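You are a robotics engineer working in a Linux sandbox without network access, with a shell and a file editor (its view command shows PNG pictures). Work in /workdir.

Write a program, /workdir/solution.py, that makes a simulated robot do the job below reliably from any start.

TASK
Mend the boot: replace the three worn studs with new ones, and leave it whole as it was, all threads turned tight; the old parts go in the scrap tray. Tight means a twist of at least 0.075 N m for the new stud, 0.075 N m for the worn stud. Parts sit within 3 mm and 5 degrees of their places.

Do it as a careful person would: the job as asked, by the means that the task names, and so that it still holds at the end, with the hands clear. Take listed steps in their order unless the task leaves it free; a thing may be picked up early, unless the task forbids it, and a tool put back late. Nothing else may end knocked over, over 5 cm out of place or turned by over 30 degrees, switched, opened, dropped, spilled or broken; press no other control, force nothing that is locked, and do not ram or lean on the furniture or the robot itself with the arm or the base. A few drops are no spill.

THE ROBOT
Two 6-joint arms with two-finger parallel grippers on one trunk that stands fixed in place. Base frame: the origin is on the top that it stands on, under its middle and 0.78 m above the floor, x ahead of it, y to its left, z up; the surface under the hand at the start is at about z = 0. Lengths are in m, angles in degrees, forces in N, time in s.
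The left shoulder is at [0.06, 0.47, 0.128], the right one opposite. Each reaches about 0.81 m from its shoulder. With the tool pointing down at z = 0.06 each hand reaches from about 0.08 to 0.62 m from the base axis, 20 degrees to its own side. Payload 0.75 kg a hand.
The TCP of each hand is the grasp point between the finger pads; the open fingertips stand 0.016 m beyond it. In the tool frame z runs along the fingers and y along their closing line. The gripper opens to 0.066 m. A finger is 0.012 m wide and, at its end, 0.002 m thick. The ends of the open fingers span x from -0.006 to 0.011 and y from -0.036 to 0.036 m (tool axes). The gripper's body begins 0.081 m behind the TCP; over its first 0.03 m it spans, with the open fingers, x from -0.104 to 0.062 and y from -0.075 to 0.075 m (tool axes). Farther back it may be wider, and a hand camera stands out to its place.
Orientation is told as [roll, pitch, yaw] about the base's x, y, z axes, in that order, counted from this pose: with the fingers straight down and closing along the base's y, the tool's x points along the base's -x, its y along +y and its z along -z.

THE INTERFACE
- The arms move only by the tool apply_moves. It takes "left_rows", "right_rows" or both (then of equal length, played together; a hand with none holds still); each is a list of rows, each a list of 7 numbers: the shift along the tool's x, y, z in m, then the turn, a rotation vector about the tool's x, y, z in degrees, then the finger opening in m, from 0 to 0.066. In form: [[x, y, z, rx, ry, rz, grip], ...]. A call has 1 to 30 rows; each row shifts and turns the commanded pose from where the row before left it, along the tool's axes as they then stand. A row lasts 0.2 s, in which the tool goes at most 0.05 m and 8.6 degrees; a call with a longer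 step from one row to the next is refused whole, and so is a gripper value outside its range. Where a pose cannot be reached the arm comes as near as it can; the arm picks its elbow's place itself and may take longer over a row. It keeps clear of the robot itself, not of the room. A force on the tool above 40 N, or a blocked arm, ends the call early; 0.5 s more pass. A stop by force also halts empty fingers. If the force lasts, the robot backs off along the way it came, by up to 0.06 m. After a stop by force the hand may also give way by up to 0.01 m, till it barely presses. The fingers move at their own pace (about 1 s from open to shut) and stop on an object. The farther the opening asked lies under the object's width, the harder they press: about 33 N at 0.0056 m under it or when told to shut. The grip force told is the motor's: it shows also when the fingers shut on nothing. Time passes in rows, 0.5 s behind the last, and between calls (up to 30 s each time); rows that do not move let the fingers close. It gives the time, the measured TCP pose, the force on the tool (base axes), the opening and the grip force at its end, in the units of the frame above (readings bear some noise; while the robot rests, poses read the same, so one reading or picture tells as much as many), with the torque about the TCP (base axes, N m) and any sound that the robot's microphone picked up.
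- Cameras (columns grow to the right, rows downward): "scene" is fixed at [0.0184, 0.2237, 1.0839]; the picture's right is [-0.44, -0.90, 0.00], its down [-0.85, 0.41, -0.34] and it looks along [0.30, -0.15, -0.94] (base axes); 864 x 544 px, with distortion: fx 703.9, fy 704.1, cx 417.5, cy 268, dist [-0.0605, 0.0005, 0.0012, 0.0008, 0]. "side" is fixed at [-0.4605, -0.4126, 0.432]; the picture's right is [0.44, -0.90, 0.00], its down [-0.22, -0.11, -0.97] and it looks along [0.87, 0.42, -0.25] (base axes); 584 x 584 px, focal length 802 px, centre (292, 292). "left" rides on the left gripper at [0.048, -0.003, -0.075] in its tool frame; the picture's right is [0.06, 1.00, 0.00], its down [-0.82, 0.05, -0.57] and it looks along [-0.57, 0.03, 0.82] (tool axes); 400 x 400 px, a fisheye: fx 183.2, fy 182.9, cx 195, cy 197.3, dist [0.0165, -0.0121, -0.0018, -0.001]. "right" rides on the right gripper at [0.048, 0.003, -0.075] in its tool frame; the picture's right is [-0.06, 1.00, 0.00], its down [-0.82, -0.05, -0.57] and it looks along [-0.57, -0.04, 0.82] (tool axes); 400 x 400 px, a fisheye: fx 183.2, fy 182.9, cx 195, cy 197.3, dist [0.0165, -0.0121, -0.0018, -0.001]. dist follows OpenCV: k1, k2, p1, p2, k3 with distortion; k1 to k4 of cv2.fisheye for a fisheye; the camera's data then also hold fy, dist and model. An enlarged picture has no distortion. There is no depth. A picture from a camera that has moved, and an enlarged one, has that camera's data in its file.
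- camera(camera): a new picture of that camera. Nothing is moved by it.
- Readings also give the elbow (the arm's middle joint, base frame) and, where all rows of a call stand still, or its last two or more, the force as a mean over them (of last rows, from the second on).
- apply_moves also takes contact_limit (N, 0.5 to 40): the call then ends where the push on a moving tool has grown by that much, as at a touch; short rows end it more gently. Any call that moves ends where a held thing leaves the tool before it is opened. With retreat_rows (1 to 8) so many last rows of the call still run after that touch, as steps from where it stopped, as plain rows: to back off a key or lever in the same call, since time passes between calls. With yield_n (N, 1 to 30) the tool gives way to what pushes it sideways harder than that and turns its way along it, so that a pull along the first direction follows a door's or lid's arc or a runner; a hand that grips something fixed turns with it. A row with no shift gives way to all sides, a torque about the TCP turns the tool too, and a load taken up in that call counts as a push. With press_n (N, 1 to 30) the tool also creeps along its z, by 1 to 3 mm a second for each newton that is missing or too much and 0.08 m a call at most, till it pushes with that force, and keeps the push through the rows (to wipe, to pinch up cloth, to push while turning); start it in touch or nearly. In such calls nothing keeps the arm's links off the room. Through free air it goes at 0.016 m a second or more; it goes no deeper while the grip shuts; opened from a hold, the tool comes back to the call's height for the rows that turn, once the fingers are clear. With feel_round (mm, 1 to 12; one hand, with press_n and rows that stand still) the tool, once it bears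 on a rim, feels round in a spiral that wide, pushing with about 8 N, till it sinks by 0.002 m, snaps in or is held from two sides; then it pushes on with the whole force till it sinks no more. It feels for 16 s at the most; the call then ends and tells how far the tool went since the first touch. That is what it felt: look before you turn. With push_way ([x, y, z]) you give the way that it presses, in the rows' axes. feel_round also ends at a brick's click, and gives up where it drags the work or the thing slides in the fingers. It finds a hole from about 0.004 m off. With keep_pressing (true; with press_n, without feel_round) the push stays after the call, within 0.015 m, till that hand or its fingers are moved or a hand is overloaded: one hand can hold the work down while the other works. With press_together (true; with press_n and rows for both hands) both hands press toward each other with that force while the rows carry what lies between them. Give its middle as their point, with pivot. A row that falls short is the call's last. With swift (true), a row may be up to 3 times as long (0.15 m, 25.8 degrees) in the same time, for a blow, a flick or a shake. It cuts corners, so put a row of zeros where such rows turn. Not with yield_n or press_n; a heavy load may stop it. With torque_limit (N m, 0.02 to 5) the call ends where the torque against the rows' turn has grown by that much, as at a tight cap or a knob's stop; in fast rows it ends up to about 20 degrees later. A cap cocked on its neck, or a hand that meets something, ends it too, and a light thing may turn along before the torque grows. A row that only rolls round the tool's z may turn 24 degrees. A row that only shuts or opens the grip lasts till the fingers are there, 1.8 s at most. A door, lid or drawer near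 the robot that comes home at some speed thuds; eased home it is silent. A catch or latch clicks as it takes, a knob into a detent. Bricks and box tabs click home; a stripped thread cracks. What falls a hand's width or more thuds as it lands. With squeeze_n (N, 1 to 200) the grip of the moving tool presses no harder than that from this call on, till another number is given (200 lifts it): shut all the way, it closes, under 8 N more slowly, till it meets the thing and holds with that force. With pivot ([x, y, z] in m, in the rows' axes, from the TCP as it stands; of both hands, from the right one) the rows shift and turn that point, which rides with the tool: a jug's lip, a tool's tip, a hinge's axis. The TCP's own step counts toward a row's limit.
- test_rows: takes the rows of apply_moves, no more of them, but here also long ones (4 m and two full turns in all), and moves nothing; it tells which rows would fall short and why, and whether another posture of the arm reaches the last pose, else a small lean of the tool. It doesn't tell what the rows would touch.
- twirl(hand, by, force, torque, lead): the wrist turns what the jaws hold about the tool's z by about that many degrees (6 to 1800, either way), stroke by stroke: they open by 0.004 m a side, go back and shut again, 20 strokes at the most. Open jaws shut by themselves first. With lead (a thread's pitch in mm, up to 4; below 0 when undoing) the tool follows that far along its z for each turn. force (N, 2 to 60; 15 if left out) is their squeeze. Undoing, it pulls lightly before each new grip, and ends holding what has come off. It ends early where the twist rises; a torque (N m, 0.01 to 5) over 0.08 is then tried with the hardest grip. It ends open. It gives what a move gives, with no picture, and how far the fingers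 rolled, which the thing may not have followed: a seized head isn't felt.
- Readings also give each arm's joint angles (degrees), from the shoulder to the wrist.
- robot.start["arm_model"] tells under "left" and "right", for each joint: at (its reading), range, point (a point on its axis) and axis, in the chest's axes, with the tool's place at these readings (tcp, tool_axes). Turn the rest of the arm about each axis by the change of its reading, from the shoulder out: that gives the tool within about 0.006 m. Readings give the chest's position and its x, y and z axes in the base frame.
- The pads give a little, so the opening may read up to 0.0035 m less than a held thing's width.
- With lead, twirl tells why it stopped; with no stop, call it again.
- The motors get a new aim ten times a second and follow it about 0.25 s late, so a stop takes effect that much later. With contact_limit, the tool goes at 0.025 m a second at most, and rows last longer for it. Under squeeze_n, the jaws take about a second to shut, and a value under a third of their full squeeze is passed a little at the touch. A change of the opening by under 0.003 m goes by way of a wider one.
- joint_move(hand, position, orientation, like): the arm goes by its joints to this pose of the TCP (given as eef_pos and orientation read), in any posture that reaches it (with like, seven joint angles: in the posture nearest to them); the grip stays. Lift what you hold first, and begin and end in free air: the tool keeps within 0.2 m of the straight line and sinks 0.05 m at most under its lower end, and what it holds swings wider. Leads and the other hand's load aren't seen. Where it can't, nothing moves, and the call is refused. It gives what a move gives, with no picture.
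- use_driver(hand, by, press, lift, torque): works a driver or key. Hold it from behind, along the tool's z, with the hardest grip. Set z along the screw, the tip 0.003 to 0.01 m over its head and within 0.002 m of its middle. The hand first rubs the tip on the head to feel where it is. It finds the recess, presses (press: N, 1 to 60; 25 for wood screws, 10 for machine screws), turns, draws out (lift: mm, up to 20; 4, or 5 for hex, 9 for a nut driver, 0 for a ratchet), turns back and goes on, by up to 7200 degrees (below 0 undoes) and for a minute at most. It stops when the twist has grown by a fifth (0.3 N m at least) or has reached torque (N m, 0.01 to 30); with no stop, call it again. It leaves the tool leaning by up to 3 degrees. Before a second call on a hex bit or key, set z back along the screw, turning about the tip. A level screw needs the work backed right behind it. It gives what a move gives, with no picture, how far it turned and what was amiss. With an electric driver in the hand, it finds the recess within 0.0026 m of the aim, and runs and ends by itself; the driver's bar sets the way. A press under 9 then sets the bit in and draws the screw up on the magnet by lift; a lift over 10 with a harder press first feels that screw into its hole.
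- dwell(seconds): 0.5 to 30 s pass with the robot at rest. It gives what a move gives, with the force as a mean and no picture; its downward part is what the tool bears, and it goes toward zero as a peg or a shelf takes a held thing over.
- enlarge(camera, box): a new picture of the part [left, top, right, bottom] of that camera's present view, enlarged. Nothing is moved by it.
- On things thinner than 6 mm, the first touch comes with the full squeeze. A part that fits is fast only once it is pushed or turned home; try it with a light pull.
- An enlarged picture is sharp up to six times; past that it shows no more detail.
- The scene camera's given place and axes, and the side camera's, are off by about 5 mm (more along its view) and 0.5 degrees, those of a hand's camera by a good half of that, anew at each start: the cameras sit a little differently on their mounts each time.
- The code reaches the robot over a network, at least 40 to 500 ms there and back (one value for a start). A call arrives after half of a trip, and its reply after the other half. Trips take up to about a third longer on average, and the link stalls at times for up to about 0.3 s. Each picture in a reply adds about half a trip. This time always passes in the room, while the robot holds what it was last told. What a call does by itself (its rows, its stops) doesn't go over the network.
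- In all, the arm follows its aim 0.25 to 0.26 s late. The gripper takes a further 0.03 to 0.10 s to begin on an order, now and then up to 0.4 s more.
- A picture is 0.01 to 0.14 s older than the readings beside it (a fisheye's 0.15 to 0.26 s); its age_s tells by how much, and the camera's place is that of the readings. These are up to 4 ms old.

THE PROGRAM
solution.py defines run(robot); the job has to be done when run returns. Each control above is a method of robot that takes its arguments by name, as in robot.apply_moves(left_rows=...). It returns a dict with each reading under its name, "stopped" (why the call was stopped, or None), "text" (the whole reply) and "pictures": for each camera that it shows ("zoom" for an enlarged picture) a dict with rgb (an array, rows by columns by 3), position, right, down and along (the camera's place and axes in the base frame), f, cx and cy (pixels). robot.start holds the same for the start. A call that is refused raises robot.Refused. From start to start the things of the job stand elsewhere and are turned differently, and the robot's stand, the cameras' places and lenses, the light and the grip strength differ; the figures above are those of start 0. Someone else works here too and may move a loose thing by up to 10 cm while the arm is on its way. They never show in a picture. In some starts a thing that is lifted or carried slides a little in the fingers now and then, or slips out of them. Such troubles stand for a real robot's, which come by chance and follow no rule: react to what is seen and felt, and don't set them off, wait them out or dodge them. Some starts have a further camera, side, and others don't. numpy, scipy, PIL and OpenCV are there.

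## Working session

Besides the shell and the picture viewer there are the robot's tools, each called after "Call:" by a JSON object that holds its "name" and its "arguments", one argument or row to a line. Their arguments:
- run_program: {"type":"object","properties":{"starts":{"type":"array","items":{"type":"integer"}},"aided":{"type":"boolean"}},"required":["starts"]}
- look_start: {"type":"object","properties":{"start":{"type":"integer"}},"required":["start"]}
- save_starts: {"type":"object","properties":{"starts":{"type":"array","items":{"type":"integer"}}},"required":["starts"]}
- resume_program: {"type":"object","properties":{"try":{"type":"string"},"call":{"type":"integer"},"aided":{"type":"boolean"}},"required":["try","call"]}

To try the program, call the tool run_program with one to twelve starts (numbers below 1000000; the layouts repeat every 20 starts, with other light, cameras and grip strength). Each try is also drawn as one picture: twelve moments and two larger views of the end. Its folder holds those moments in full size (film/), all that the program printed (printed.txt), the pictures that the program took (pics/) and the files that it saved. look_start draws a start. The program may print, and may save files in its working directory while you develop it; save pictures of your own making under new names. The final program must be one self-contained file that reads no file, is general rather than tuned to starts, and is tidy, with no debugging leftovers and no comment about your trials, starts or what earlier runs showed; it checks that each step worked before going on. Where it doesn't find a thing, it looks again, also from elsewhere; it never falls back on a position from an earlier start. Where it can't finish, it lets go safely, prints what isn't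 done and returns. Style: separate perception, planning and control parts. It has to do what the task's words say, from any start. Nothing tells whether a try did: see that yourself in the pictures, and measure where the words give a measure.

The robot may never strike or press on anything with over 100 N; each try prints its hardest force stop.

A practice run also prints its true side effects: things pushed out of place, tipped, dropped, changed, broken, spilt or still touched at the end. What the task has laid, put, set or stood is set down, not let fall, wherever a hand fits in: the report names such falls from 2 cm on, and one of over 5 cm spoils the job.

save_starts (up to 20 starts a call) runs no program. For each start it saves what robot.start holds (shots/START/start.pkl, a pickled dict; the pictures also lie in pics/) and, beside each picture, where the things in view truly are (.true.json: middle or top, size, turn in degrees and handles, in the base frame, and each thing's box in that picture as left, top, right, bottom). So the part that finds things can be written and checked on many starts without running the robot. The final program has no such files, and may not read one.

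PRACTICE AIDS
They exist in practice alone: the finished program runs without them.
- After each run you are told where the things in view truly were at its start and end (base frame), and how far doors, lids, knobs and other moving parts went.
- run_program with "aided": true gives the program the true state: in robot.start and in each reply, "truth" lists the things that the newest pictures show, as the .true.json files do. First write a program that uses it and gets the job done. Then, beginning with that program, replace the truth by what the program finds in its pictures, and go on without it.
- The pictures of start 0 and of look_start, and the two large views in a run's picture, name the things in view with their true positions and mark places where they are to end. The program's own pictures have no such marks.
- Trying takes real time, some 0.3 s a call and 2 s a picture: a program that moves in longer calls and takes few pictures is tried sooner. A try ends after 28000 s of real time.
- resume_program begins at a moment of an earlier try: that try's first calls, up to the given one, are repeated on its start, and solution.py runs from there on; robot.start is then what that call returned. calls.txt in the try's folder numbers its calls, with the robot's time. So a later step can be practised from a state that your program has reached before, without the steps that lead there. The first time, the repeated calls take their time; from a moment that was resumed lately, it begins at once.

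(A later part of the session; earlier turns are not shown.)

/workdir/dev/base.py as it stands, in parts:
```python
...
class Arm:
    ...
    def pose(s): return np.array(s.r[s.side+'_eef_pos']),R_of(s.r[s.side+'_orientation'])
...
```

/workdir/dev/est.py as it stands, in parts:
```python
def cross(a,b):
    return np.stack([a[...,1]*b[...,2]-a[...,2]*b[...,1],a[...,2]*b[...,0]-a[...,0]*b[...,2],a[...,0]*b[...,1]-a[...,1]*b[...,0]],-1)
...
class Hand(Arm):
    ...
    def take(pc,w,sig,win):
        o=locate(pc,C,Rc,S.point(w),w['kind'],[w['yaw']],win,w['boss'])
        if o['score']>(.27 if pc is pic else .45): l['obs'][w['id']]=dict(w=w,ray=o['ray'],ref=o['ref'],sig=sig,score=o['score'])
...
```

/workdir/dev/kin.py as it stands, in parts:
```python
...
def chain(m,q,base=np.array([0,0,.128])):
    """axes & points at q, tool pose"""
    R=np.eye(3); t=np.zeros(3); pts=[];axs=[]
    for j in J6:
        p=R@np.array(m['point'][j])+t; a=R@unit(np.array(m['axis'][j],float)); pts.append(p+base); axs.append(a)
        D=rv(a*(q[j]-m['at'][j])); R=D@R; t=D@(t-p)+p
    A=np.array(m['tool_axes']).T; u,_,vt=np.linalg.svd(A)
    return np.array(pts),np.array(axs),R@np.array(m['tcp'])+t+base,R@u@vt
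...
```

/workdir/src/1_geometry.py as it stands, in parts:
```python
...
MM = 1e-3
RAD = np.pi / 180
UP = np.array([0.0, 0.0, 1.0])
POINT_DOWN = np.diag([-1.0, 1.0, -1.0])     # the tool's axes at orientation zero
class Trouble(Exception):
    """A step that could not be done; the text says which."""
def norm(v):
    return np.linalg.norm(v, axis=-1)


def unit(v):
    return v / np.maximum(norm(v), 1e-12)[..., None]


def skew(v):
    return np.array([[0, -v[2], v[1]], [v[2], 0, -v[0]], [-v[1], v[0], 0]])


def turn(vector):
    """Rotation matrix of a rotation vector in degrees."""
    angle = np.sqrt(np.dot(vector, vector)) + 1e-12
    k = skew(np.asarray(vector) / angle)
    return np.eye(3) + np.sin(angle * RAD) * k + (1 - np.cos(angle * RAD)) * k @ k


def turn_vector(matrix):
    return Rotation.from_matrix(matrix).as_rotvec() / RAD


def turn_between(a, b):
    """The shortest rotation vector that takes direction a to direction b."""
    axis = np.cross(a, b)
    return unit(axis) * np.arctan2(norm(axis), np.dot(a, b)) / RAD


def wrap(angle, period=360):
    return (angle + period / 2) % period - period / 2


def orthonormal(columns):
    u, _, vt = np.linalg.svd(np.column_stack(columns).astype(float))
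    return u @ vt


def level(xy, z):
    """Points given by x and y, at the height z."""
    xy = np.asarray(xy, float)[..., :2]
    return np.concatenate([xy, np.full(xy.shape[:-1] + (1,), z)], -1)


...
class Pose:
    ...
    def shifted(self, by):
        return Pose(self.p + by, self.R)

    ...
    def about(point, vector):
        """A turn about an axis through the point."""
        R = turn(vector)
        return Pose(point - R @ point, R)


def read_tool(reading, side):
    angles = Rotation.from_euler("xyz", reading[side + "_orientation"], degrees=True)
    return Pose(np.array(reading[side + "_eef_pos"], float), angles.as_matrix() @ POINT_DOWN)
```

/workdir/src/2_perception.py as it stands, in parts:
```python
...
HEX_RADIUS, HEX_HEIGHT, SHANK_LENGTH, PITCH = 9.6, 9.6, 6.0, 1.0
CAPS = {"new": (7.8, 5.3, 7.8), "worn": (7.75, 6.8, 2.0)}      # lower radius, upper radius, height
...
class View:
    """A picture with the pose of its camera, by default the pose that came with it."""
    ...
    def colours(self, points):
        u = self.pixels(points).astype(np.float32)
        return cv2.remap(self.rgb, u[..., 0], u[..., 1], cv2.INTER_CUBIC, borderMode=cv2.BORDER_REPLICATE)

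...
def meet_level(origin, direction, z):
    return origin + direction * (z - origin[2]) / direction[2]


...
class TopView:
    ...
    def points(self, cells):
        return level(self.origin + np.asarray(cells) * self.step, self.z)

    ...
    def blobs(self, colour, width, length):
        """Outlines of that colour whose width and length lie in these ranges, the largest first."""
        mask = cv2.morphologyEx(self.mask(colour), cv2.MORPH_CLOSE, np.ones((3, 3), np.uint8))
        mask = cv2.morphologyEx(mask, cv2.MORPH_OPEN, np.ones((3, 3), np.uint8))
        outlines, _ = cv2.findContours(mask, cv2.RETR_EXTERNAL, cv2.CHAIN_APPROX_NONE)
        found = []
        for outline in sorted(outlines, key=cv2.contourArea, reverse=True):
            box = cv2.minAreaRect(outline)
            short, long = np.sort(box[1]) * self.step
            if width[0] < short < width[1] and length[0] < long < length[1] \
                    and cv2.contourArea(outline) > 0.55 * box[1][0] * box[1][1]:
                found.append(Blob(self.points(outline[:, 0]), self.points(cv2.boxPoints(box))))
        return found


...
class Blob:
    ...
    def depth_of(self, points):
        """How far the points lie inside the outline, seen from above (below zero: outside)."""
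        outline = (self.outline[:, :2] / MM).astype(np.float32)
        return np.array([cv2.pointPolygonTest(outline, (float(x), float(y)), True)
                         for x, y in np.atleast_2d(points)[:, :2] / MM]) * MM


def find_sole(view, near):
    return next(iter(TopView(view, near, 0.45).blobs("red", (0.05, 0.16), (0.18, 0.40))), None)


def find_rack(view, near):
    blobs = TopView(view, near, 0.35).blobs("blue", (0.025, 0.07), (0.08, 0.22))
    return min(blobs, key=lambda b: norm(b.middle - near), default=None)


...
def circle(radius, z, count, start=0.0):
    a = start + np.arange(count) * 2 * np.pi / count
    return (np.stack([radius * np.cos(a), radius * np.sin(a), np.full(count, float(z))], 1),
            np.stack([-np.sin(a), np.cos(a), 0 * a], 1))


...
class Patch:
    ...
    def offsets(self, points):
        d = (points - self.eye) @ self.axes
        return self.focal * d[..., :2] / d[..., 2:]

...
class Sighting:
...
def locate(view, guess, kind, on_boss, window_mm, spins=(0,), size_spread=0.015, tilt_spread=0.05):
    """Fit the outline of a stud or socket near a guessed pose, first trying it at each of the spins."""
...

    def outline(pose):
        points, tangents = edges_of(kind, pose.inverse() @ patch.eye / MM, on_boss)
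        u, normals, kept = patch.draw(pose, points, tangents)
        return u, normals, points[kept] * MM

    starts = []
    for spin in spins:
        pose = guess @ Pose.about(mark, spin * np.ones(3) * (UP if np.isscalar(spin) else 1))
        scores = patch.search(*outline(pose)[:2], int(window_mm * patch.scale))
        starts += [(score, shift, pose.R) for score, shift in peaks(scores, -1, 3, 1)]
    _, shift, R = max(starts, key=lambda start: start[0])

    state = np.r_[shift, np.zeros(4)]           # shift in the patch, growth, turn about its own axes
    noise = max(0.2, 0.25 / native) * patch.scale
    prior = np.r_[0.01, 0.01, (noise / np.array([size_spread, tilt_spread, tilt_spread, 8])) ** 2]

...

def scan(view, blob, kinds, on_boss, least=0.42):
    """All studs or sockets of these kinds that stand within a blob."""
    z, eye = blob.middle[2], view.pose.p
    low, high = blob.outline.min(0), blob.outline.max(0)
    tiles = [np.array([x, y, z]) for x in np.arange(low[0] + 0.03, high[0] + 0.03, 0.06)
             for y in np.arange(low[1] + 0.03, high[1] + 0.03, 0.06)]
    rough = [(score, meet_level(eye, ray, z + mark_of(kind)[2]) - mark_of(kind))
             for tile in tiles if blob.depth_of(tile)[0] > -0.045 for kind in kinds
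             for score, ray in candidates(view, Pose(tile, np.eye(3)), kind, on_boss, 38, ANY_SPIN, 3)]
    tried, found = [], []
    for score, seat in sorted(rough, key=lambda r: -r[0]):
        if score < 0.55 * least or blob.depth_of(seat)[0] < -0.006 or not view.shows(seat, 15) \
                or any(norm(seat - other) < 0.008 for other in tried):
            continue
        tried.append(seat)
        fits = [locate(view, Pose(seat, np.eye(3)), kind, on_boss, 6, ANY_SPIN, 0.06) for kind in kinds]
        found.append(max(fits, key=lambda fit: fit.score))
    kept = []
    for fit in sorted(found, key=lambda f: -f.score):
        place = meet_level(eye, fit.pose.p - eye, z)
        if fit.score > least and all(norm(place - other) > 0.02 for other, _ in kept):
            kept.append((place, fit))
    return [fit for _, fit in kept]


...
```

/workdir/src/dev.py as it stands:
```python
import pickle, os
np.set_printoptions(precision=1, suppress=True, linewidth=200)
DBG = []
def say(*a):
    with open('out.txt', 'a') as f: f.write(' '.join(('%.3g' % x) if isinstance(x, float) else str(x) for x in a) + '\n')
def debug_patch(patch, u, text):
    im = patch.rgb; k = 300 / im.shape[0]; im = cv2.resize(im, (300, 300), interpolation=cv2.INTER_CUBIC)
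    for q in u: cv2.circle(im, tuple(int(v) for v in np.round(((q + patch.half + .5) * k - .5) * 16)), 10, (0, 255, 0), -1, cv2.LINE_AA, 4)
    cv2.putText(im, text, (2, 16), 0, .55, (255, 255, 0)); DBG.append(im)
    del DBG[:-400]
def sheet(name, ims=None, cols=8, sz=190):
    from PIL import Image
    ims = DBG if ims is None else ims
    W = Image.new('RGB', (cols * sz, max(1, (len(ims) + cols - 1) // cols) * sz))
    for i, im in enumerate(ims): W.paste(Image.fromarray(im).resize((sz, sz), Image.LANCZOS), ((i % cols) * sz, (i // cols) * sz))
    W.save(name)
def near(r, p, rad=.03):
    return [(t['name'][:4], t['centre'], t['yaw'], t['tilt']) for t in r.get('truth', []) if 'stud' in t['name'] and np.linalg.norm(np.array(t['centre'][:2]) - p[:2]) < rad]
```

View /tmp/m.png

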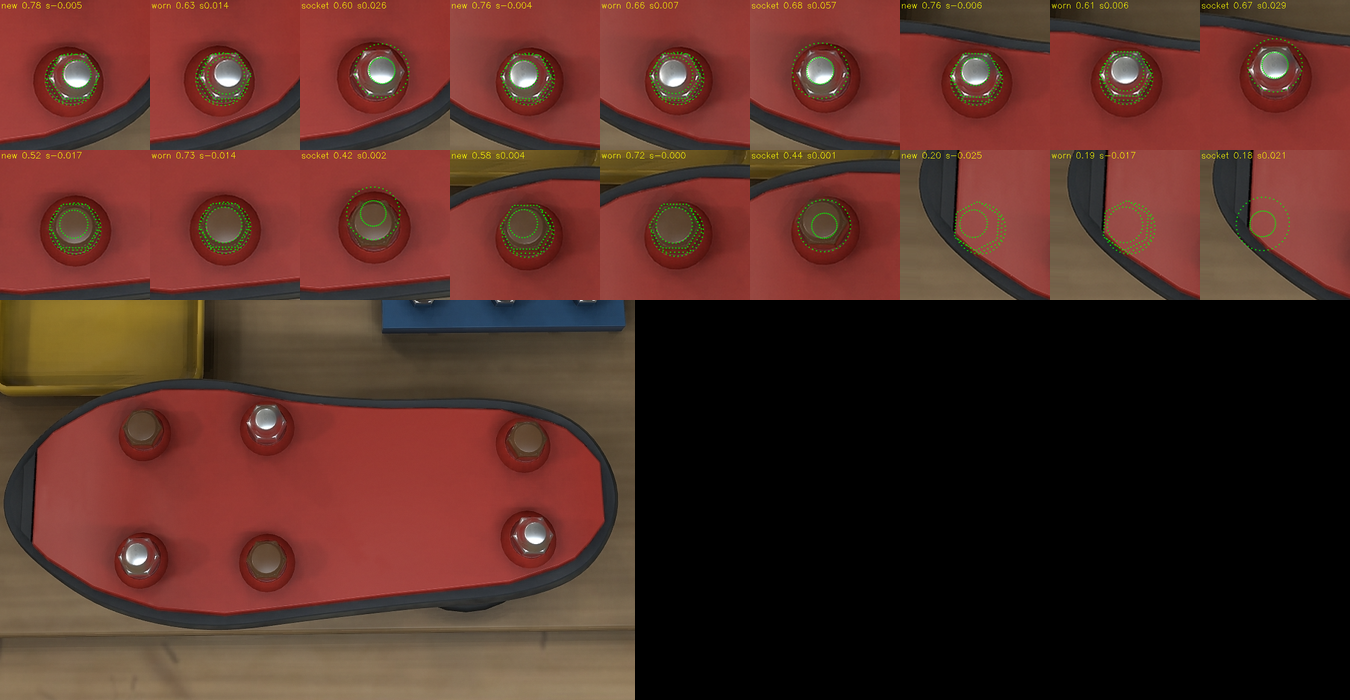

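```bash
cd /workdir && python3 - <<'E'
s=open('src/2_perception.py').read()
s=s.replace("found.append(Blob(self.points(outline[:, 0]), self.points(cv2.boxPoints(box))))","found.append(Blob(self.points(cv2.convexHull(outline)[:, 0]), self.points(cv2.boxPoints(box))))")
open('src/2_perception.py','w').write(s)
E
cat > /tmp/t.py <<'E'
import sys,glob,time; sys.path.insert(0,'/workdir')
exec(''.join(open('src/'+f).read() for f in ('1_geometry.py','2_perception.py','dev.py')))
for f in sorted(glob.glob('runs/013_*/d.pkl')):
    P=pickle.load(open(f,'rb')); v=View(P[0]); t=time.time()
    sole=find_sole(v,np.array([.35,0,.13])); rack=find_rack(v,level(sole.middle,.03)); z=View(P[1])
    F=scan(z,sole,('new','worn'),True,.25); o=[]
    for s in F:
        other=locate(z,s.pose,'new' if s.kind=='worn' else 'worn',True,3,(0,),.06)
        nb=locate(z,s.pose,s.kind,False,3,(0,),.06)
        c=z.colours((s.pose@(circle(2.5,HEX_HEIGHT+CAPS[s.kind][2],12)[0]*MM))[None]).mean((0,1))
        o.append('%s %.2f/%.2f sat%.2f v%.0f z%.0f/%.0f'%(s.kind[0],s.score,other.score,1-c.min()/c.max(),c.max(),s.pose.p[2]*1e3,nb.pose.p[2]*1e3))
    print(' | '.join(o))
E
python3 /tmp/t.py
```

```text
n 0.72/0.59 sat0.01 v197 z127/142 | n 0.68/0.52 sat0.01 v193 z124/118 | w 0.67/0.54 sat0.48 v118 z135/132 | n 0.66/0.55 sat0.01 v173 z126/106 | w 0.66/0.51 sat0.45 v120 z137/139 | w 0.60/0.49 sat0.47 v105 z130/121
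n 0.74/0.56 sat0.01 v176 z114/119 | n 0.67/0.53 sat0.01 v149 z116/114 | w 0.66/0.51 sat0.45 v92 z124/126 | n 0.62/0.47 sat0.01 v168 z124/120 | w 0.62/0.49 sat0.42 v95 z123/126 | w 0.58/0.48 sat0.45 v84 z117/114
n 0.81/0.64 sat0.11 v163 z135/136 | n 0.78/0.65 sat0.09 v178 z137/140 | n 0.78/0.60 sat0.07 v188 z132/137 | w 0.77/0.56 sat0.38 v102 z126/128 | w 0.71/0.52 sat0.42 v100 z129/128 | w 0.65/0.51 sat0.41 v87 z132/130
n 0.72/0.58 sat0.05 v188 z123/124 | w 0.65/0.50 sat0.49 v97 z134/133 | n 0.65/0.51 sat0.06 v155 z132/124 | n 0.63/0.43 sat0.05 v179 z135/135 | w 0.62/0.48 sat0.46 v100 z134/136 | w 0.62/0.55 sat0.50 v87 z135/138
n 0.78/0.60 sat0.04 v166 z126/138 | n 0.76/0.64 sat0.02 v172 z127/129 | n 0.76/0.58 sat0.02 v141 z125/125 | w 0.73/0.52 sat0.40 v101 z118/118 | w 0.72/0.56 sat0.45 v91 z130/130 | w 0.72/0.57 sat0.47 v96 z132/135
n 0.80/0.62 sat0.06 v190 z127/129 | n 0.78/0.63 sat0.09 v158 z128/135 | n 0.75/0.61 sat0.06 v184 z129/131 | w 0.74/0.52 sat0.38 v107 z120/121 | w 0.69/0.49 sat0.42 v98 z129/130 | w 0.65/0.52 sat0.45 v105 z127/127
```

```bash
cd /workdir && python3 - <<'E'
import pickle,numpy as np
np.set_printoptions(precision=4,suppress=True,linewidth=200)
s=pickle.load(open('shots/1/start.pkl','rb'))
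for h in ('left','right'):
    m=s['arm_model'][h]
    for k in m: print(h,k,np.array(m[k]).round(4).tolist())
    print(s[h+'_eef_pos'],s[h+'_joint angles'])
print(s['chest axes'],s['chest position'])
E
python3 - <<'E'
s=open('/workdir/src/2_perception.py').read()
s=s.replace('''        found.append(max(fits, key=lambda fit: fit.score))
''','''        found.append(max(fits, key=lambda fit: fit.score + 0.2 * has_its_colour(view, fit)))
''')
s=s.replace('''def scan(view, blob, kinds, on_boss, least=0.42):
    """All studs or sockets of these kinds that stand within a blob."""''','''def has_its_colour(view, sighting):
    """New studs are bare metal on top, worn ones are brown."""
    top = circle(2.5, HEX_HEIGHT + CAPS[sighting.kind][2], 12)[0] * MM
    colour = view.colours((sighting.pose @ top)[None]).mean((0, 1))
    return (colour.min() > 0.75 * colour.max()) == (sighting.kind == "new")


def scan(view, blob, kinds, on_boss, least=0.42):
    """All studs of these kinds that stand within a blob."""''')
s=s.replace("guess @ Pose.about(mark, spin * np.ones(3) * (UP if np.isscalar(spin) else 1))","guess @ Pose.about(mark, spin * UP)")
s=s.replace("if score < 0.55 * least or","if score < 0.7 * least or")
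open('/workdir/src/2_perception.py','w').write(s)
E
```

```text
left at [49.73, 6.33, 0.0, 65.34, 0.04, 109.17, 49.54]
left range [[-175.0, 175.0], [-104.0, 70.0], [0.0, 0.0], [2.0, 178.0], [-175.0, 175.0], [-105.0, 126.0], [-175.0, 175.0]]
left point [[0.06, 0.47, -0.048], [0.06, 0.47, 0.0], [0.06, 0.47, 0.0], [0.1196, 0.3996, 0.2916], [0.2423, 0.2548, 0.3546], [0.3037, 0.1824, 0.386], [0.3027, 0.1835, 0.2813]]
left axis [[0.0, 0.0, -1.0], [0.763, 0.6464, 0.0], [0.0, 0.0, 0.0], [0.763, 0.6464, 0.0], [-0.6136, 0.7242, -0.3146], [0.7631, 0.6463, -0.0006], [0.0099, -0.0107, 0.9999]]Traceback (most recent call last):
  File "<stdin>", line 6, in <module>
numpy._core._exceptions._UFuncOutputCastingError: Cannot cast ufunc 'multiply' output from dtype('float64') to dtype('bool') with casting rule 'same_kind'
```

```bash
cd /workdir && python3 - <<'E'
import pickle,numpy as np
np.set_printoptions(precision=4,suppress=True,linewidth=200)
exec(open('src/1_geometry.py').read())
s=pickle.load(open('shots/1/start.pkl','rb'))
for h in ('left','right'):
    m=s['arm_model'][h]; print(m.keys(), m['tcp'],m['tool_axes'], s[h+'_eef_pos'])
    P=np.array(m['point']); T=np.array(m['tcp']); print(norm(P[3]-P[1]),norm(P[5]-P[3]),norm(T-P[5]), m['axis'][0], m['axis'][6])
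print(s['chest axes'],s['chest position'])
E
```

```text
dict_keys(['at', 'range', 'point', 'axis', 'slides', 'tcp', 'tool_axes']) [0.3018, 0.1845, 0.1863] [[-1.0, 0.0026, 0.0091], [0.0027, 0.9999, 0.0107], [-0.0091, 0.0107, -0.9999]] [0.3019, 0.1843, 0.3144]
0.30584126601882883 0.2999666814831274 0.1997200791107394 [0.0, 0.0, -1.0] [0.0099, -0.0107, 0.9999]
dict_keys(['at', 'range', 'point', 'axis', 'slides', 'tcp', 'tool_axes']) [0.2712, -0.0995, 0.1856] [[-1.0, -0.004, 0.0069], [-0.0041, 0.9999, -0.0127], [-0.0069, -0.0127, -0.9999]] [0.2712, -0.0994, 0.3136]
0.3059355814546585 0.29998628301974073 0.19972255756423707 [0.0, 0.0, 1.0] [-0.0077, -0.0127, -0.9999]
[[1.0, -0.0002, 0.0], [0.0002, 1.0, 0.0], [0.0, 0.0, 1.0]] [-0.0001, -0.0, 0.1278]
```

```bash
cd /workdir && cat > src/3_estimation.py <<'E'
# ======================================================================================
# Estimation
# ======================================================================================

SIDES = ("left", "right")
JOINTS = [0, 1, 3, 4, 5, 6]                 # the joints that move, among the seven that are read
FINGERTIPS = 0.0165                         # how far they stand beyond the TCP


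def read_joints(reading, side):
    return np.array(reading[side + "_joint angles"], float)[JOINTS]


class Chain:
    """An arm as its model describes it."""

    def __init__(self, start, side):
        model, chest = start["arm_model"][side], np.array(start["chest position"])
        self.zero = np.array(model["at"])[JOINTS]
        self.points = np.array(model["point"])[JOINTS] + chest
        self.axes = unit(np.array(model["axis"], float)[JOINTS])
        self.tool = Pose(np.array(model["tcp"]) + chest, orthonormal(model["tool_axes"]))
        _, self.shoulder, elbow, _, wrist, _ = self.points
        self.span = norm(elbow - self.shoulder) + norm(wrist - elbow)
        self.hand_length = norm(self.tool.p - wrist)
        self.roll_sign = np.sign(self.axes[5] @ self.tool.R[:, 2])

    def forward(self, joints):
        """The tool's pose, and a point and the direction of each joint's axis."""
        moved, points, axes = Pose(np.zeros(3), np.eye(3)), [], []
        for point, axis, angle in zip(self.points, self.axes, joints - self.zero):
            points.append(moved @ point)
            axes.append(moved.R @ axis)
            moved = moved @ Pose.about(point, axis * angle)
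        return moved @ self.tool, np.array(points), np.array(axes)

    def inverse(self, goal, joints):
        """The joint angles near the given ones that put the tool at the goal."""
        for _ in range(30):
            tool, points, axes = self.forward(joints)
            error = np.r_[goal.p - tool.p, 0.2 * RAD * turn_vector(goal.R @ tool.R.T)]
            if norm(error) < 1e-5:
                break
            slopes = RAD * np.vstack([np.cross(axes, tool.p - points).T, 0.2 * axes.T])
            step = np.linalg.solve(slopes.T @ slopes + 1e-9 * np.eye(6), slopes.T @ error)
            joints = joints + step * min(1, 15 / abs(step).max())
            joints[2] = max(joints[2], 15)      # the elbow is never quite straight
        return joints

    @staticmethod
    def loads(points, axes):
        """Roughly the torque of the links' weight about each joint."""
        masses = np.array([(points[1] + points[2]) / 2, (points[2] + points[4]) / 2, points[5]])
        return np.array([7.5 * (np.cross(masses[first:] - point, -UP) @ axis).sum()
                         for point, axis, first in zip(points, axes, (0, 0, 1, 2, 2, 2))])


@dataclass(eq=False)
class Place:
    """A seat on the boot or in the rack. Its kind is what stands there: new, worn, socket or None."""
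    kind: str
    on_boot: bool
    yaw: float
    slots: np.ndarray


@dataclass
class Bearing:
    mark: np.ndarray
    ray: np.ndarray             # in the camera's axes
    spread: float
    distance: float = None


@dataclass
class Look:
    side: str                   # a hand, or None for the scene camera
    joints: np.ndarray
    read: Pose
    own: np.ndarray             # slots of the error that this look has to itself
    board: np.ndarray           # slots of the board's shift at its time
    bearings: dict = field(default_factory=dict)


class Survey:
    """One least-squares estimate of where the seats are and of how arms and cameras misread their poses.

    An arm's readings err by an offset and a bending under load in each joint, and its camera sits
    askew on its mount. The board may be nudged whenever a hand has worked on it.
    """

    def __init__(self, start):
        self.value, self.prior, self.spread = np.zeros(0), np.zeros(0), np.zeros(0)
        self.covariance = np.zeros((0, 0))
        self.looks, self.fixes, self.last_look = [], [], {}
        self.chains = {side: Chain(start, side) for side in SIDES}
        self.mounts = {side: read_tool(start, side).inverse() @ View(start["pictures"][side]).pose for side in SIDES}
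        self.offsets = {side: self.unknown(0, [1, 1.5, 1.5, 2.5, 2.5, 3.5]) for side in SIDES}
        self.bending = {side: self.unknown(0, [0.01, 0.25, 0.3, 0.6, 0.6, 0.01]) for side in SIDES}
        self.askew = {side: self.unknown(0, [0.003] * 3 + [0.35] * 3) for side in SIDES}
        self.scene = self.unknown(0, [0.006] * 3 + [0.5] * 3)
        self.size_bias = self.unknown(0, [0.004])
        self.levels, self.board, self.middle = {}, None, None

    def unknown(self, prior, spread):
        """Add unknowns and give their slots."""
        count, prior = len(spread), np.broadcast_to(prior, len(spread))
        self.value, self.prior = np.r_[self.value, prior], np.r_[self.prior, prior]
        self.spread = np.r_[self.spread, spread]
        self.covariance = np.pad(self.covariance, (0, count))
        self.covariance[-count:, -count:] = np.diag(np.square(spread))
        return np.arange(len(self.value) - count, len(self.value))

    # ---- The seats

    def begin_map(self, middle):
        self.board = self.unknown(0, [1e-5, 1e-5, 1e-3])
        self.middle = middle if self.middle is None else self.middle

    def add_place(self, kind, on_boot, yaw, seat):
        if on_boot not in self.levels:
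            self.levels[on_boot] = self.unknown(seat[2], [0.012])
        return Place(kind, on_boot, yaw, np.r_[self.unknown(seat[:2], [0.05, 0.05]), self.levels[on_boot]])

    def board_was_touched(self):
        self.board = self.unknown(self.value[self.board], [0.0012, 0.0012, 0.3])

    def height(self, on_boot):
        return self.value[self.levels[on_boot][0]]

    def seat(self, place, board=None):
        x, y, angle = self.value[self.board if board is None else board]
        return Pose.about(self.middle, angle * UP) @ self.value[place.slots] + [x, y, 0]

    def stud_pose(self, place):
        return Pose(self.seat(place), turn(place.yaw * UP))

    # ---- The arms and cameras

    def misreading(self, side, joints):
        """The motion that takes the read pose of a tool to its true one, with the joints' axes and loads."""
        _, points, axes = self.chains[side].forward(joints)
        loads = Chain.loads(points, axes)
        errors = self.value[self.offsets[side]] + self.value[self.bending[side]] * loads
        motion = Pose(np.zeros(3), np.eye(3))
        for point, axis, error in zip(points, axes, errors):
            motion = motion @ Pose.about(point, axis * error)
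        return motion, points, axes, loads

    def correction(self, side, joints):
        """The misreading, with what the hand's last look showed beyond it."""
        motion = self.misreading(side, joints)[0]
        if side not in self.last_look:
            return motion
        look = self.last_look[side]
        own = self.value[look.own]
        return Pose.about(look.read @ self.mounts[side].p, own[3:]).shifted(own[:3]) @ motion

    def mount(self, side):
        """The pose of a hand's camera in its tool's frame."""
        askew = self.value[self.askew[side]]
        return Pose(self.mounts[side].p + askew[:3], turn(askew[3:]) @ self.mounts[side].R)

    def hand_look(self, side, reading):
        own = self.unknown(0, [0.0003] * 3 + [0.15] * 3)
        self.looks.append(Look(side, read_joints(reading, side), read_tool(reading, side), own, self.board))
        self.last_look[side] = self.looks[-1]
        return self.looks[-1]

    def scene_look(self, picture):
        return Look(None, None, View(picture).pose, self.scene, self.board)

    def camera(self, look):
        """The true pose of a look's camera, and how its place and turn depend on the unknowns."""
        slopes = np.zeros((6, len(self.value)))
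        slopes[:, look.own] = np.diag([1, 1, 1, RAD, RAD, RAD])
        pose = look.read
        if look.side:
            motion, points, axes, loads = self.misreading(look.side, look.joints)
            mount = self.mount(look.side)
            pose = motion @ look.read @ mount
            by_joint = RAD * np.vstack([np.cross(axes, look.read @ mount.p - points).T, axes.T])
            slopes[:, self.offsets[look.side]] = by_joint
            slopes[:, self.bending[look.side]] = by_joint * loads
            slopes[:3, self.askew[look.side][:3]] = look.read.R
            slopes[3:, self.askew[look.side][3:]] = look.read.R * RAD
        own = self.value[look.own]
        return Pose(pose.p + own[:3], turn(own[3:]) @ pose.R), slopes

    def sight_line(self, look, camera, place, mark):
        """Direction and distance of a place's mark from the camera, and the slopes of both (log distance)."""
        pose, by_camera = camera
        seat = self.seat(place, look.board)
        distance, ray = norm(seat + mark - pose.p), unit(seat + mark - pose.p)
        apart = -by_camera[:3]
        apart[:, place.slots] += np.eye(3)
        apart[:, look.board] += np.column_stack([*np.eye(3)[:2], RAD * np.cross(UP, seat - self.middle)])
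        return ray, distance, apart / distance + skew(ray) @ by_camera[3:], ray @ apart / distance

    def fix_mount(self, side, point, ray):
        """Note that a hand's camera sees this point of the tool in this direction (tool frame)."""
        mount, slots = self.mount(side), self.askew[side]
        distance, expected = norm(point - mount.p), unit(point - mount.p)
        across = across_of(expected)
        slopes = np.hstack([-across / distance, across @ skew(expected) * RAD])
        spread = 0.00015 / distance
        self.fixes.append((slots, slopes / spread, (across @ ray + slopes @ self.value[slots]) / spread))

    def solve(self):
        for _ in range(3):
            rows, gaps = [np.diag(1 / self.spread)], [(self.prior - self.value) / self.spread]
            for slots, slopes, target in self.fixes:
                rows.append(np.zeros((len(slopes), len(self.value))))
                rows[-1][:, slots] = slopes
                gaps.append(target - slopes @ self.value[slots])
            trusted = sum(map(len, gaps))
            for look in filter(lambda look: look.bearings, self.looks):
                camera = self.camera(look)
                for place, seen in look.bearings.items():
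                    ray, distance, by_ray, by_distance = self.sight_line(look, camera, place, seen.mark)
                    across = across_of(camera[0].R @ seen.ray)
                    rows.append(across @ by_ray / seen.spread)
                    gaps.append(-across @ ray / seen.spread)
                    if seen.distance:
                        by_distance[self.size_bias] += 1
                        rows.append(by_distance[None] / 0.007)
                        gaps.append((np.log(seen.distance / distance) - self.value[self.size_bias]) / 0.007)
            A, b = np.vstack(rows) * self.spread, np.concatenate(gaps)
            weight = np.ones(len(b))
            for _ in range(5):          # bearings that fit badly count less and less
                normal = (A * weight[:, None]).T @ A
                step = np.linalg.solve(normal, A.T @ (weight * b))
                weight[trusted:] = 1 / (1 + ((b - A @ step)[trusted:] / 2.5) ** 2)
            self.value = self.value + step * self.spread
        self.covariance = np.linalg.inv(normal) * np.outer(self.spread, self.spread)


def across_of(direction):
    first = unit(np.cross(direction, np.eye(3)[abs(direction).argmin()]))
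    return np.array([first, np.cross(direction, first)])


def consistent_choice(options, covariance):
    """From (index, score, offset, spread) options pick at most one per index, such that all agree.

    The covariance is that of the offsets, two numbers per index.
    """
    best = (0, [])
    for seed in options:
        mean, cov, chosen, total, left = np.zeros(len(covariance)), covariance, [], 0, [seed]
        while left:
            gains = []
            for index, score, offset, spread in left:
                k = slice(2 * index, 2 * index + 2)
                weight = np.linalg.inv(cov[k, k] + spread ** 2 * np.eye(2))
                gains.append((40 * (score - 0.14) - (offset - mean[k]) @ weight @ (offset - mean[k]) / 2, k, weight))
            pick = max(range(len(left)), key=lambda n: gains[n][0])
            gain, k, weight = gains[pick]
            if chosen and gain < 0:
                break
            chosen.append(left[pick])
            total += gain
            mean = mean + cov[:, k] @ weight @ (left[pick][2] - mean[k])
            cov = cov - cov[:, k] @ weight @ cov[k]
            left = [option for option in options if all(option[0] != other[0] for other in chosen)]
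        best = max(best, (total, chosen), key=lambda entry: entry[0])
    return best[1]


E
cat > src/4_planning.py <<'E'
# ======================================================================================
# Planning
# ======================================================================================

# A hand is placed by its pinch (the point on its axis between the ends of the pads), the way
# it points, and its twist (its roll from the arm's own plane; a rising twist tightens).
PINCH = 0.015                   # the pinch, from the TCP
PINCH_HEIGHT = 0.0055           # where it takes a stud, above the stud's seat
HOVER = 0.07                    # height above the boot's seats at which a hand looks and travels
TWIST_LIMIT = 155
FLATS_TURN = 30                 # the pads lie flat on a stud this far round from its outline's yaw
ELBOW_MARGIN = 0.011            # the wrist stays so far inside the arm's span
# Blocks that stand out of the gripper, as x, y and z ranges in the tool frame.
GRIPPER_BLOCKS = [((-0.018, 0.018), (-0.075, 0.075), (-0.097, -0.070)),
                  ((0.0, 0.062), (-0.008, 0.008), (-0.100, -0.070)),
                  ((-0.104, -0.060), (-0.022, 0.022), (-0.135, -0.095)),
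                  ((-0.020, 0.020), (-0.035, 0.035), (-0.070, -0.020))]
GRIPPER_POINTS = np.array([point for block in GRIPPER_BLOCKS for point in
                           itertools.product(*(np.linspace(*span, 3) for span in block))])


def pinch_of(pose):
    return pose.p + PINCH * pose.R[:, 2]


def lean_of(pose):
    return norm(turn_between(-UP, pose.R[:, 2]))


class Reach:
    """The poses that one arm can take."""

    def __init__(self, chain):
        self.chain = chain

    def outward(self, point):
        return unit(level(point - self.chain.shoulder, 0))

    def heading(self, point):
        out = self.outward(point)
        return np.arctan2(out[1], out[0]) / RAD

    def twist_of(self, pose):
        upright = turn(turn_between(pose.R[:, 2], -UP)) @ pose.R
        return wrap(self.heading(pinch_of(pose)) - np.arctan2(-upright[0, 1], upright[1, 1]) / RAD)

    def stretch(self, point, R):
        """The pose with its pinch at the point and these axes, leaned outward as far as the reach needs."""
        sideways = np.cross(self.outward(point), UP)
        for lean in np.arange(0, 60, 0.5):
            axes = turn(sideways * lean) @ R
            wrist = point - axes[:, 2] * (self.chain.hand_length + PINCH)
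            if norm(wrist - self.chain.shoulder) < self.chain.span - ELBOW_MARGIN:
                break
        return Pose(point - PINCH * axes[:, 2], axes)

    def axes(self, point, twist, pointing=-UP):
        return turn(turn_between(-UP, pointing)) @ turn((self.heading(point) - twist) * UP) @ POINT_DOWN

    def stance(self, point, twist=0.0, pointing=-UP):
        return self.stretch(point, self.axes(point, twist, pointing))

    def leg(self, start, goal, step=0.025):
        """Poses along the straight way from start to goal, each within reach."""
        a, b = pinch_of(start), pinch_of(goal)
        first, last = self.twist_of(start), self.twist_of(goal)
        count = int(max(1, np.ceil(norm(b - a) / step), np.ceil(abs(last - first) / 30)))
        return [self.stance(a + (b - a) * t, first + (last - first) * t,
                            unit(start.R[:, 2] * (1 - t) + goal.R[:, 2] * t))
                for t in np.arange(1, count) / count] + [goal]

    def above(self, pose, z):
        return self.stretch(level(pinch_of(pose), z), pose.R)


@dataclass
class Boot:
    """The room that the boot takes up."""
    sole: Blob
    top: float

    def clearance(self, pose):
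        points = pose @ GRIPPER_POINTS
        return np.maximum(-self.sole.depth_of(points) - 0.005, points[:, 2] - self.top).min()

    def hides(self, eye, point):
        return point[2] < self.top - 0.04 and self.sole.depth_of(meet_level(eye, point - eye, self.top))[0] > -0.02


def crowding(boot, pose):
    """A cost that grows as the gripper comes near the boot."""
    return (max(0.0, 0.016 - boot.clearance(pose)) / 0.004) ** 2


def in_clear_view(tool, mount, point, opening, holding):
    """Whether a hand's camera sees a stud at the point past its own fingers, and steeply enough."""
    ray = tool.inverse() @ point - mount.p
    if norm(ray) > 0.33 or unit(tool.R @ ray)[2] > -0.45 or unit(ray) @ mount.R[:, 2] < 0.5:
        return False
    share = (FINGERTIPS - mount.p[2]) / ray[2]
    x, y, _ = mount.p + share * ray
    radius = HEX_RADIUS * MM * share
    return x - radius > 0.008 - 0.2 * max(0, abs(y) - opening / 2) or (not holding and abs(y) + radius < opening / 2)


def work_lean(reach, seat):
    return lean_of(reach.stance(seat + PINCH_HEIGHT * UP))


def plan_pick(reach, boot, stud, socket):
    """(cost, pose) to take a spare stud such that it will stand upright when the hand leans at the socket."""
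    tilt = turn([0, work_lean(reach, socket) / np.cos((180 - TWIST_LIMIT) * RAD), 0])
    point = stud.p + PINCH_HEIGHT * UP
    options = []
    for yaw in FLATS_TURN + np.arange(0, 360, 60):
        wanted = stud.R @ turn(yaw * UP) @ POINT_DOWN @ tilt
        pose = reach.stretch(point, wanted)
        if abs(reach.twist_of(pose)) <= TWIST_LIMIT:
            askew = abs(np.arcsin(pose.R[2, 1]) / RAD)        # the pads should be level across
            options.append((askew + 0.5 * norm(turn_vector(pose.R @ wanted.T)) + crowding(boot, pose), pose))
    return min(options, key=lambda option: option[0])


def plan_entry(reach, held, seat):
    """The pose that holds a stud (held: its pose in the tool frame) upright with its seat at the point."""
    straighten = turn(turn_between(-held.R[:, 2], UP))
    options = []
    for twist in np.arange(-TWIST_LIMIT, 31, 15.0):
        wanted = reach.axes(seat, twist) @ straighten
        R = reach.stretch(seat + wanted @ (PINCH * UP - held.p), wanted).R
        options.append((norm(turn_vector(R @ wanted.T)) + twist / 70, Pose(seat - R @ held.p, R)))
    return min(options, key=lambda option: option[0])[1]


def plan_drop(reach, boot, point):
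    """(cost, pose) with the pinch at a point in the tray."""
    poses = [reach.stance(point, twist) for twist in np.arange(-150, 151, 30.0)]
    return min(((0.15 * lean_of(pose) + crowding(boot, pose) - 10 * min(boot.clearance(pose), 0.05), pose)
                for pose in poses), key=lambda option: option[0])


E
cat > src/5_control.py <<'E'
# ======================================================================================
# Control
# ======================================================================================

WIDE, ASIDE, SHUT = 0.066, 0.027, 0.0       # finger openings; at ASIDE they pass round a stud
FIRM, HARDEST = 20, 200                     # squeeze in N
STROKE_END = 150                            # the wrist rolls between these readings, either way
FRICTION_BAND = np.array([0.2, 0.6, 0.35, 0.3, 0.35, 0.3])      # how far each joint trails its command


class Dropped(Trouble):
    """The held stud has left the fingers."""


class Hand:
    """Moves one hand to true poses, by way of the survey's correction of its readings."""

    def __init__(self, robot, side, survey):
        self.robot, self.side, self.survey = robot, side, survey
        self.chain = survey.chains[side]
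        self.reach = Reach(self.chain)
        self.reading = robot.start
        self.opening = WIDE
        self.lead = np.zeros(6)             # how far the command is ahead of each joint

    # ---- Readings

    @property
    def joints(self):
        return read_joints(self.reading, self.side)

    @property
    def pose(self):
        return self.survey.correction(self.side, self.joints) @ read_tool(self.reading, self.side)

    @property
    def wrist(self):
        """The wrist's roll; it rises when tightening."""
        return self.chain.roll_sign * self.joints[5]

    @property
    def width(self):
        return self.reading[self.side + "_grip_width"]

    @property
    def holding(self):
        return self.opening == SHUT and self.width > 0.004

    @property
    def lift(self):
        """The upward force on the tool."""
        return self.reading.get(self.side + "_mean force", self.reading[self.side + "_contact_force"])[2]

    @property
    def twisting(self):
        """The torque with which the wrist tightens."""
        return -np.dot(self.reading[self.side + "_ft_torque"], read_tool(self.reading, self.side).R[:, 2])

    # ---- Rows

    def row(self, shift=(0, 0, 0), vector=(0, 0, 0)):
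        return [float(v) for v in (*shift, *vector, self.opening)]

    def rows_by(self, motion, step=0.03):
        vector = turn_vector(motion.R)
        count = int(max(1, np.ceil(norm(motion.p) / step), np.ceil(norm(vector) / 8)))
        return [self.row(turn(vector * k / count).T @ motion.p / count, vector / count) for k in range(count)]

    def send(self, rows, **options):
        """Play the rows; gives why they were stopped, or None."""
        was_holding = self.holding
        for first in range(0, len(rows), 30):
            self.reading = self.robot.apply_moves(**{self.side + "_rows": rows[first:first + 30]}, **options)
            if self.reading["stopped"]:
                self.lead = np.zeros(6)
                break
        log_call(self, len(rows), options)  #DEV
        if was_holding and self.opening == SHUT and not self.holding:
            raise Dropped("a stud slipped out of the fingers")
        return self.reading["stopped"]

    def send_freely(self, rows):
        stopped = self.send(rows)
        if stopped:
            raise Trouble(f"the {self.side} hand met something ({stopped})")

    # ---- Moves

    def readings_for(self, goal, joints):
        """What the pose and the joints will read when the tool is truly at the goal."""
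        offset = self.chain.forward(self.joints)[0].p - read_tool(self.reading, self.side).p
        for _ in range(2):
            read = self.survey.correction(self.side, joints).inverse() @ goal
            joints = self.chain.inverse(read.shifted(offset), joints)
        return read, joints

    def rows_along(self, poses, step=0.03):
        rows, last, joints = [], read_tool(self.reading, self.side), self.joints
        for pose in poses:
            read, after = self.readings_for(pose, joints)
            rows += self.rows_by(last.inverse() @ read, step)
            self.lead = np.clip(self.lead + after - joints, -FRICTION_BAND, FRICTION_BAND)
            last, joints = read, after
        return rows

    def go(self, goal, step=0.03):
        self.send_freely(self.rows_along(self.reach.leg(self.pose, goal), step))

    def settle(self, goal, across=0.0008, along=0.0015, tries=6):
        """Correct the pose in small steps that allow for the joints' friction; gives what is left."""
        for attempt in range(tries + 1):
            error = pinch_of(goal) - pinch_of(self.pose)
            turned = norm(turn_vector(goal.R @ self.pose.R.T))
            if attempt == tries or (norm(error[:2]) < across and abs(error[2]) < along and turned < 1.5):
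                log("settle", attempt, error / MM, turned)  #DEV
                return error
            joints, read = self.joints, read_tool(self.reading, self.side)
            model = self.chain.forward(joints)[0]
            step = self.chain.inverse(model @ read.inverse() @ self.readings_for(goal, joints)[0], joints) - joints
            command = step + np.clip(abs(step) / 0.15, 0, 1) * (np.sign(step) * FRICTION_BAND - self.lead)
            self.send_freely(self.rows_by(model.inverse() @ self.chain.forward(joints + command)[0], 0.006))
            self.lead = np.clip(self.lead + command - (self.joints - joints), -FRICTION_BAND, FRICTION_BAND)

    def rise_to(self, z):
        if pinch_of(self.pose)[2] < z - 0.012:
            self.go(self.reach.above(self.pose, z), 0.015)

    def travel(self, goal, z):
        """Go straight up to the height z, then over to the goal, rolling on the spot first."""
        self.rise_to(z)
        angle = self.reach.twist_of(goal) - self.reach.twist_of(self.pose)
        if abs(angle) > 40:
            self.send_freely(self.roll_rows(angle))
        self.go(goal)

    def upward_rows(self, distance, step=0.005):
        up = self.pose.R.T @ UP
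        self.lead = FRICTION_BAND * np.sign(
            self.readings_for(self.pose.shifted(distance * UP), self.joints)[1] - self.joints)
        return self.rows_by(Pose(up * distance, np.eye(3)), step)

    # ---- Fingers and wrist

    def open(self, opening):
        if opening != self.opening:
            self.opening = opening
            self.send([self.row()])

    def shut(self, squeeze):
        self.opening = SHUT
        self.send([self.row()], squeeze_n=squeeze)
        return self.holding

    def roll_rows(self, angle, pitch=0.0, rate=23):
        count = int(max(1, np.ceil(abs(angle) / rate)))
        return [self.row((0, 0, pitch * MM * angle / 360 / count), (0, 0, angle / count))] * count

    def roll_to(self, wrist, pitch=0.0, rate=23, **options):
        """Gives how far the wrist rolled, and why it was stopped."""
        before = self.wrist
        stopped = self.send(self.roll_rows(wrist - before, pitch, rate), **options)
        return self.wrist - before, stopped

    def swing_back(self, wrist):
        """Let go of a stud and roll round it to another wrist angle."""
        self.opening = ASIDE
        self.send_freely([self.row()] + self.roll_rows(wrist - self.wrist))

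    def comes_away(self):
        """Pull lightly on the held stud: does it rise, or is it still in its thread?"""
        start = pinch_of(self.pose)[2]
        for pull in range(7):
            self.send(self.upward_rows(0.005) + [self.row()] * 2)
            if pinch_of(self.pose)[2] - start > 0.003:
                return True
            if pull and self.lift < -12:
                break
        return False

    def tighten(self, torque):
        """Twist a seated stud home in small steps. Gives whether the torque was reached, and the angle."""
        self.shut(HARDEST)
        start, width = self.wrist, self.width
        while self.wrist - start < 20 and self.wrist < 170 and self.width < width + 0.001:
            if self.send(self.roll_rows(2.5) + [self.row()] * 2):
                break
            if self.twisting > torque:
                return True, self.wrist - start
        return False, self.wrist - start


E
cat >> src/dev.py <<'E'
def log(*a): say('   ', *a)
def log_call(h, n, options):
    r = h.reading; P = h.pose
    say('  #%d t%.0f %s n%d' % (CALLS[0], r['t'], h.side[0], n), options or '', pinch_of(P) / MM, 'lean %.1f w%.0f el%.0f g%.1f' % (lean_of(P), h.wrist, h.joints[2], h.width / MM),
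        'F', np.array(r[h.side + '_contact_force']), 'Tz %.2f' % h.twisting, (r['stopped'] or '')[:70], near(r, pinch_of(P), .015) if h.opening == 0 else '', ' '.join(l for l in r['text'].split('\n') if 'sound' in l.lower() or 'hear' in l.lower()))
CALLS = [0]
class Counted:
    def __init__(s, robot): s.__dict__['r'] = robot
    def __getattr__(s, k):
        v = getattr(s.r, k)
        if k in ('apply_moves', 'camera', 'enlarge', 'dwell', 'twirl', 'joint_move'):
            def f(**kw):
                CALLS[0] += 1; return v(**kw)
            return f
        return v
E
```

```text
(no output)
```

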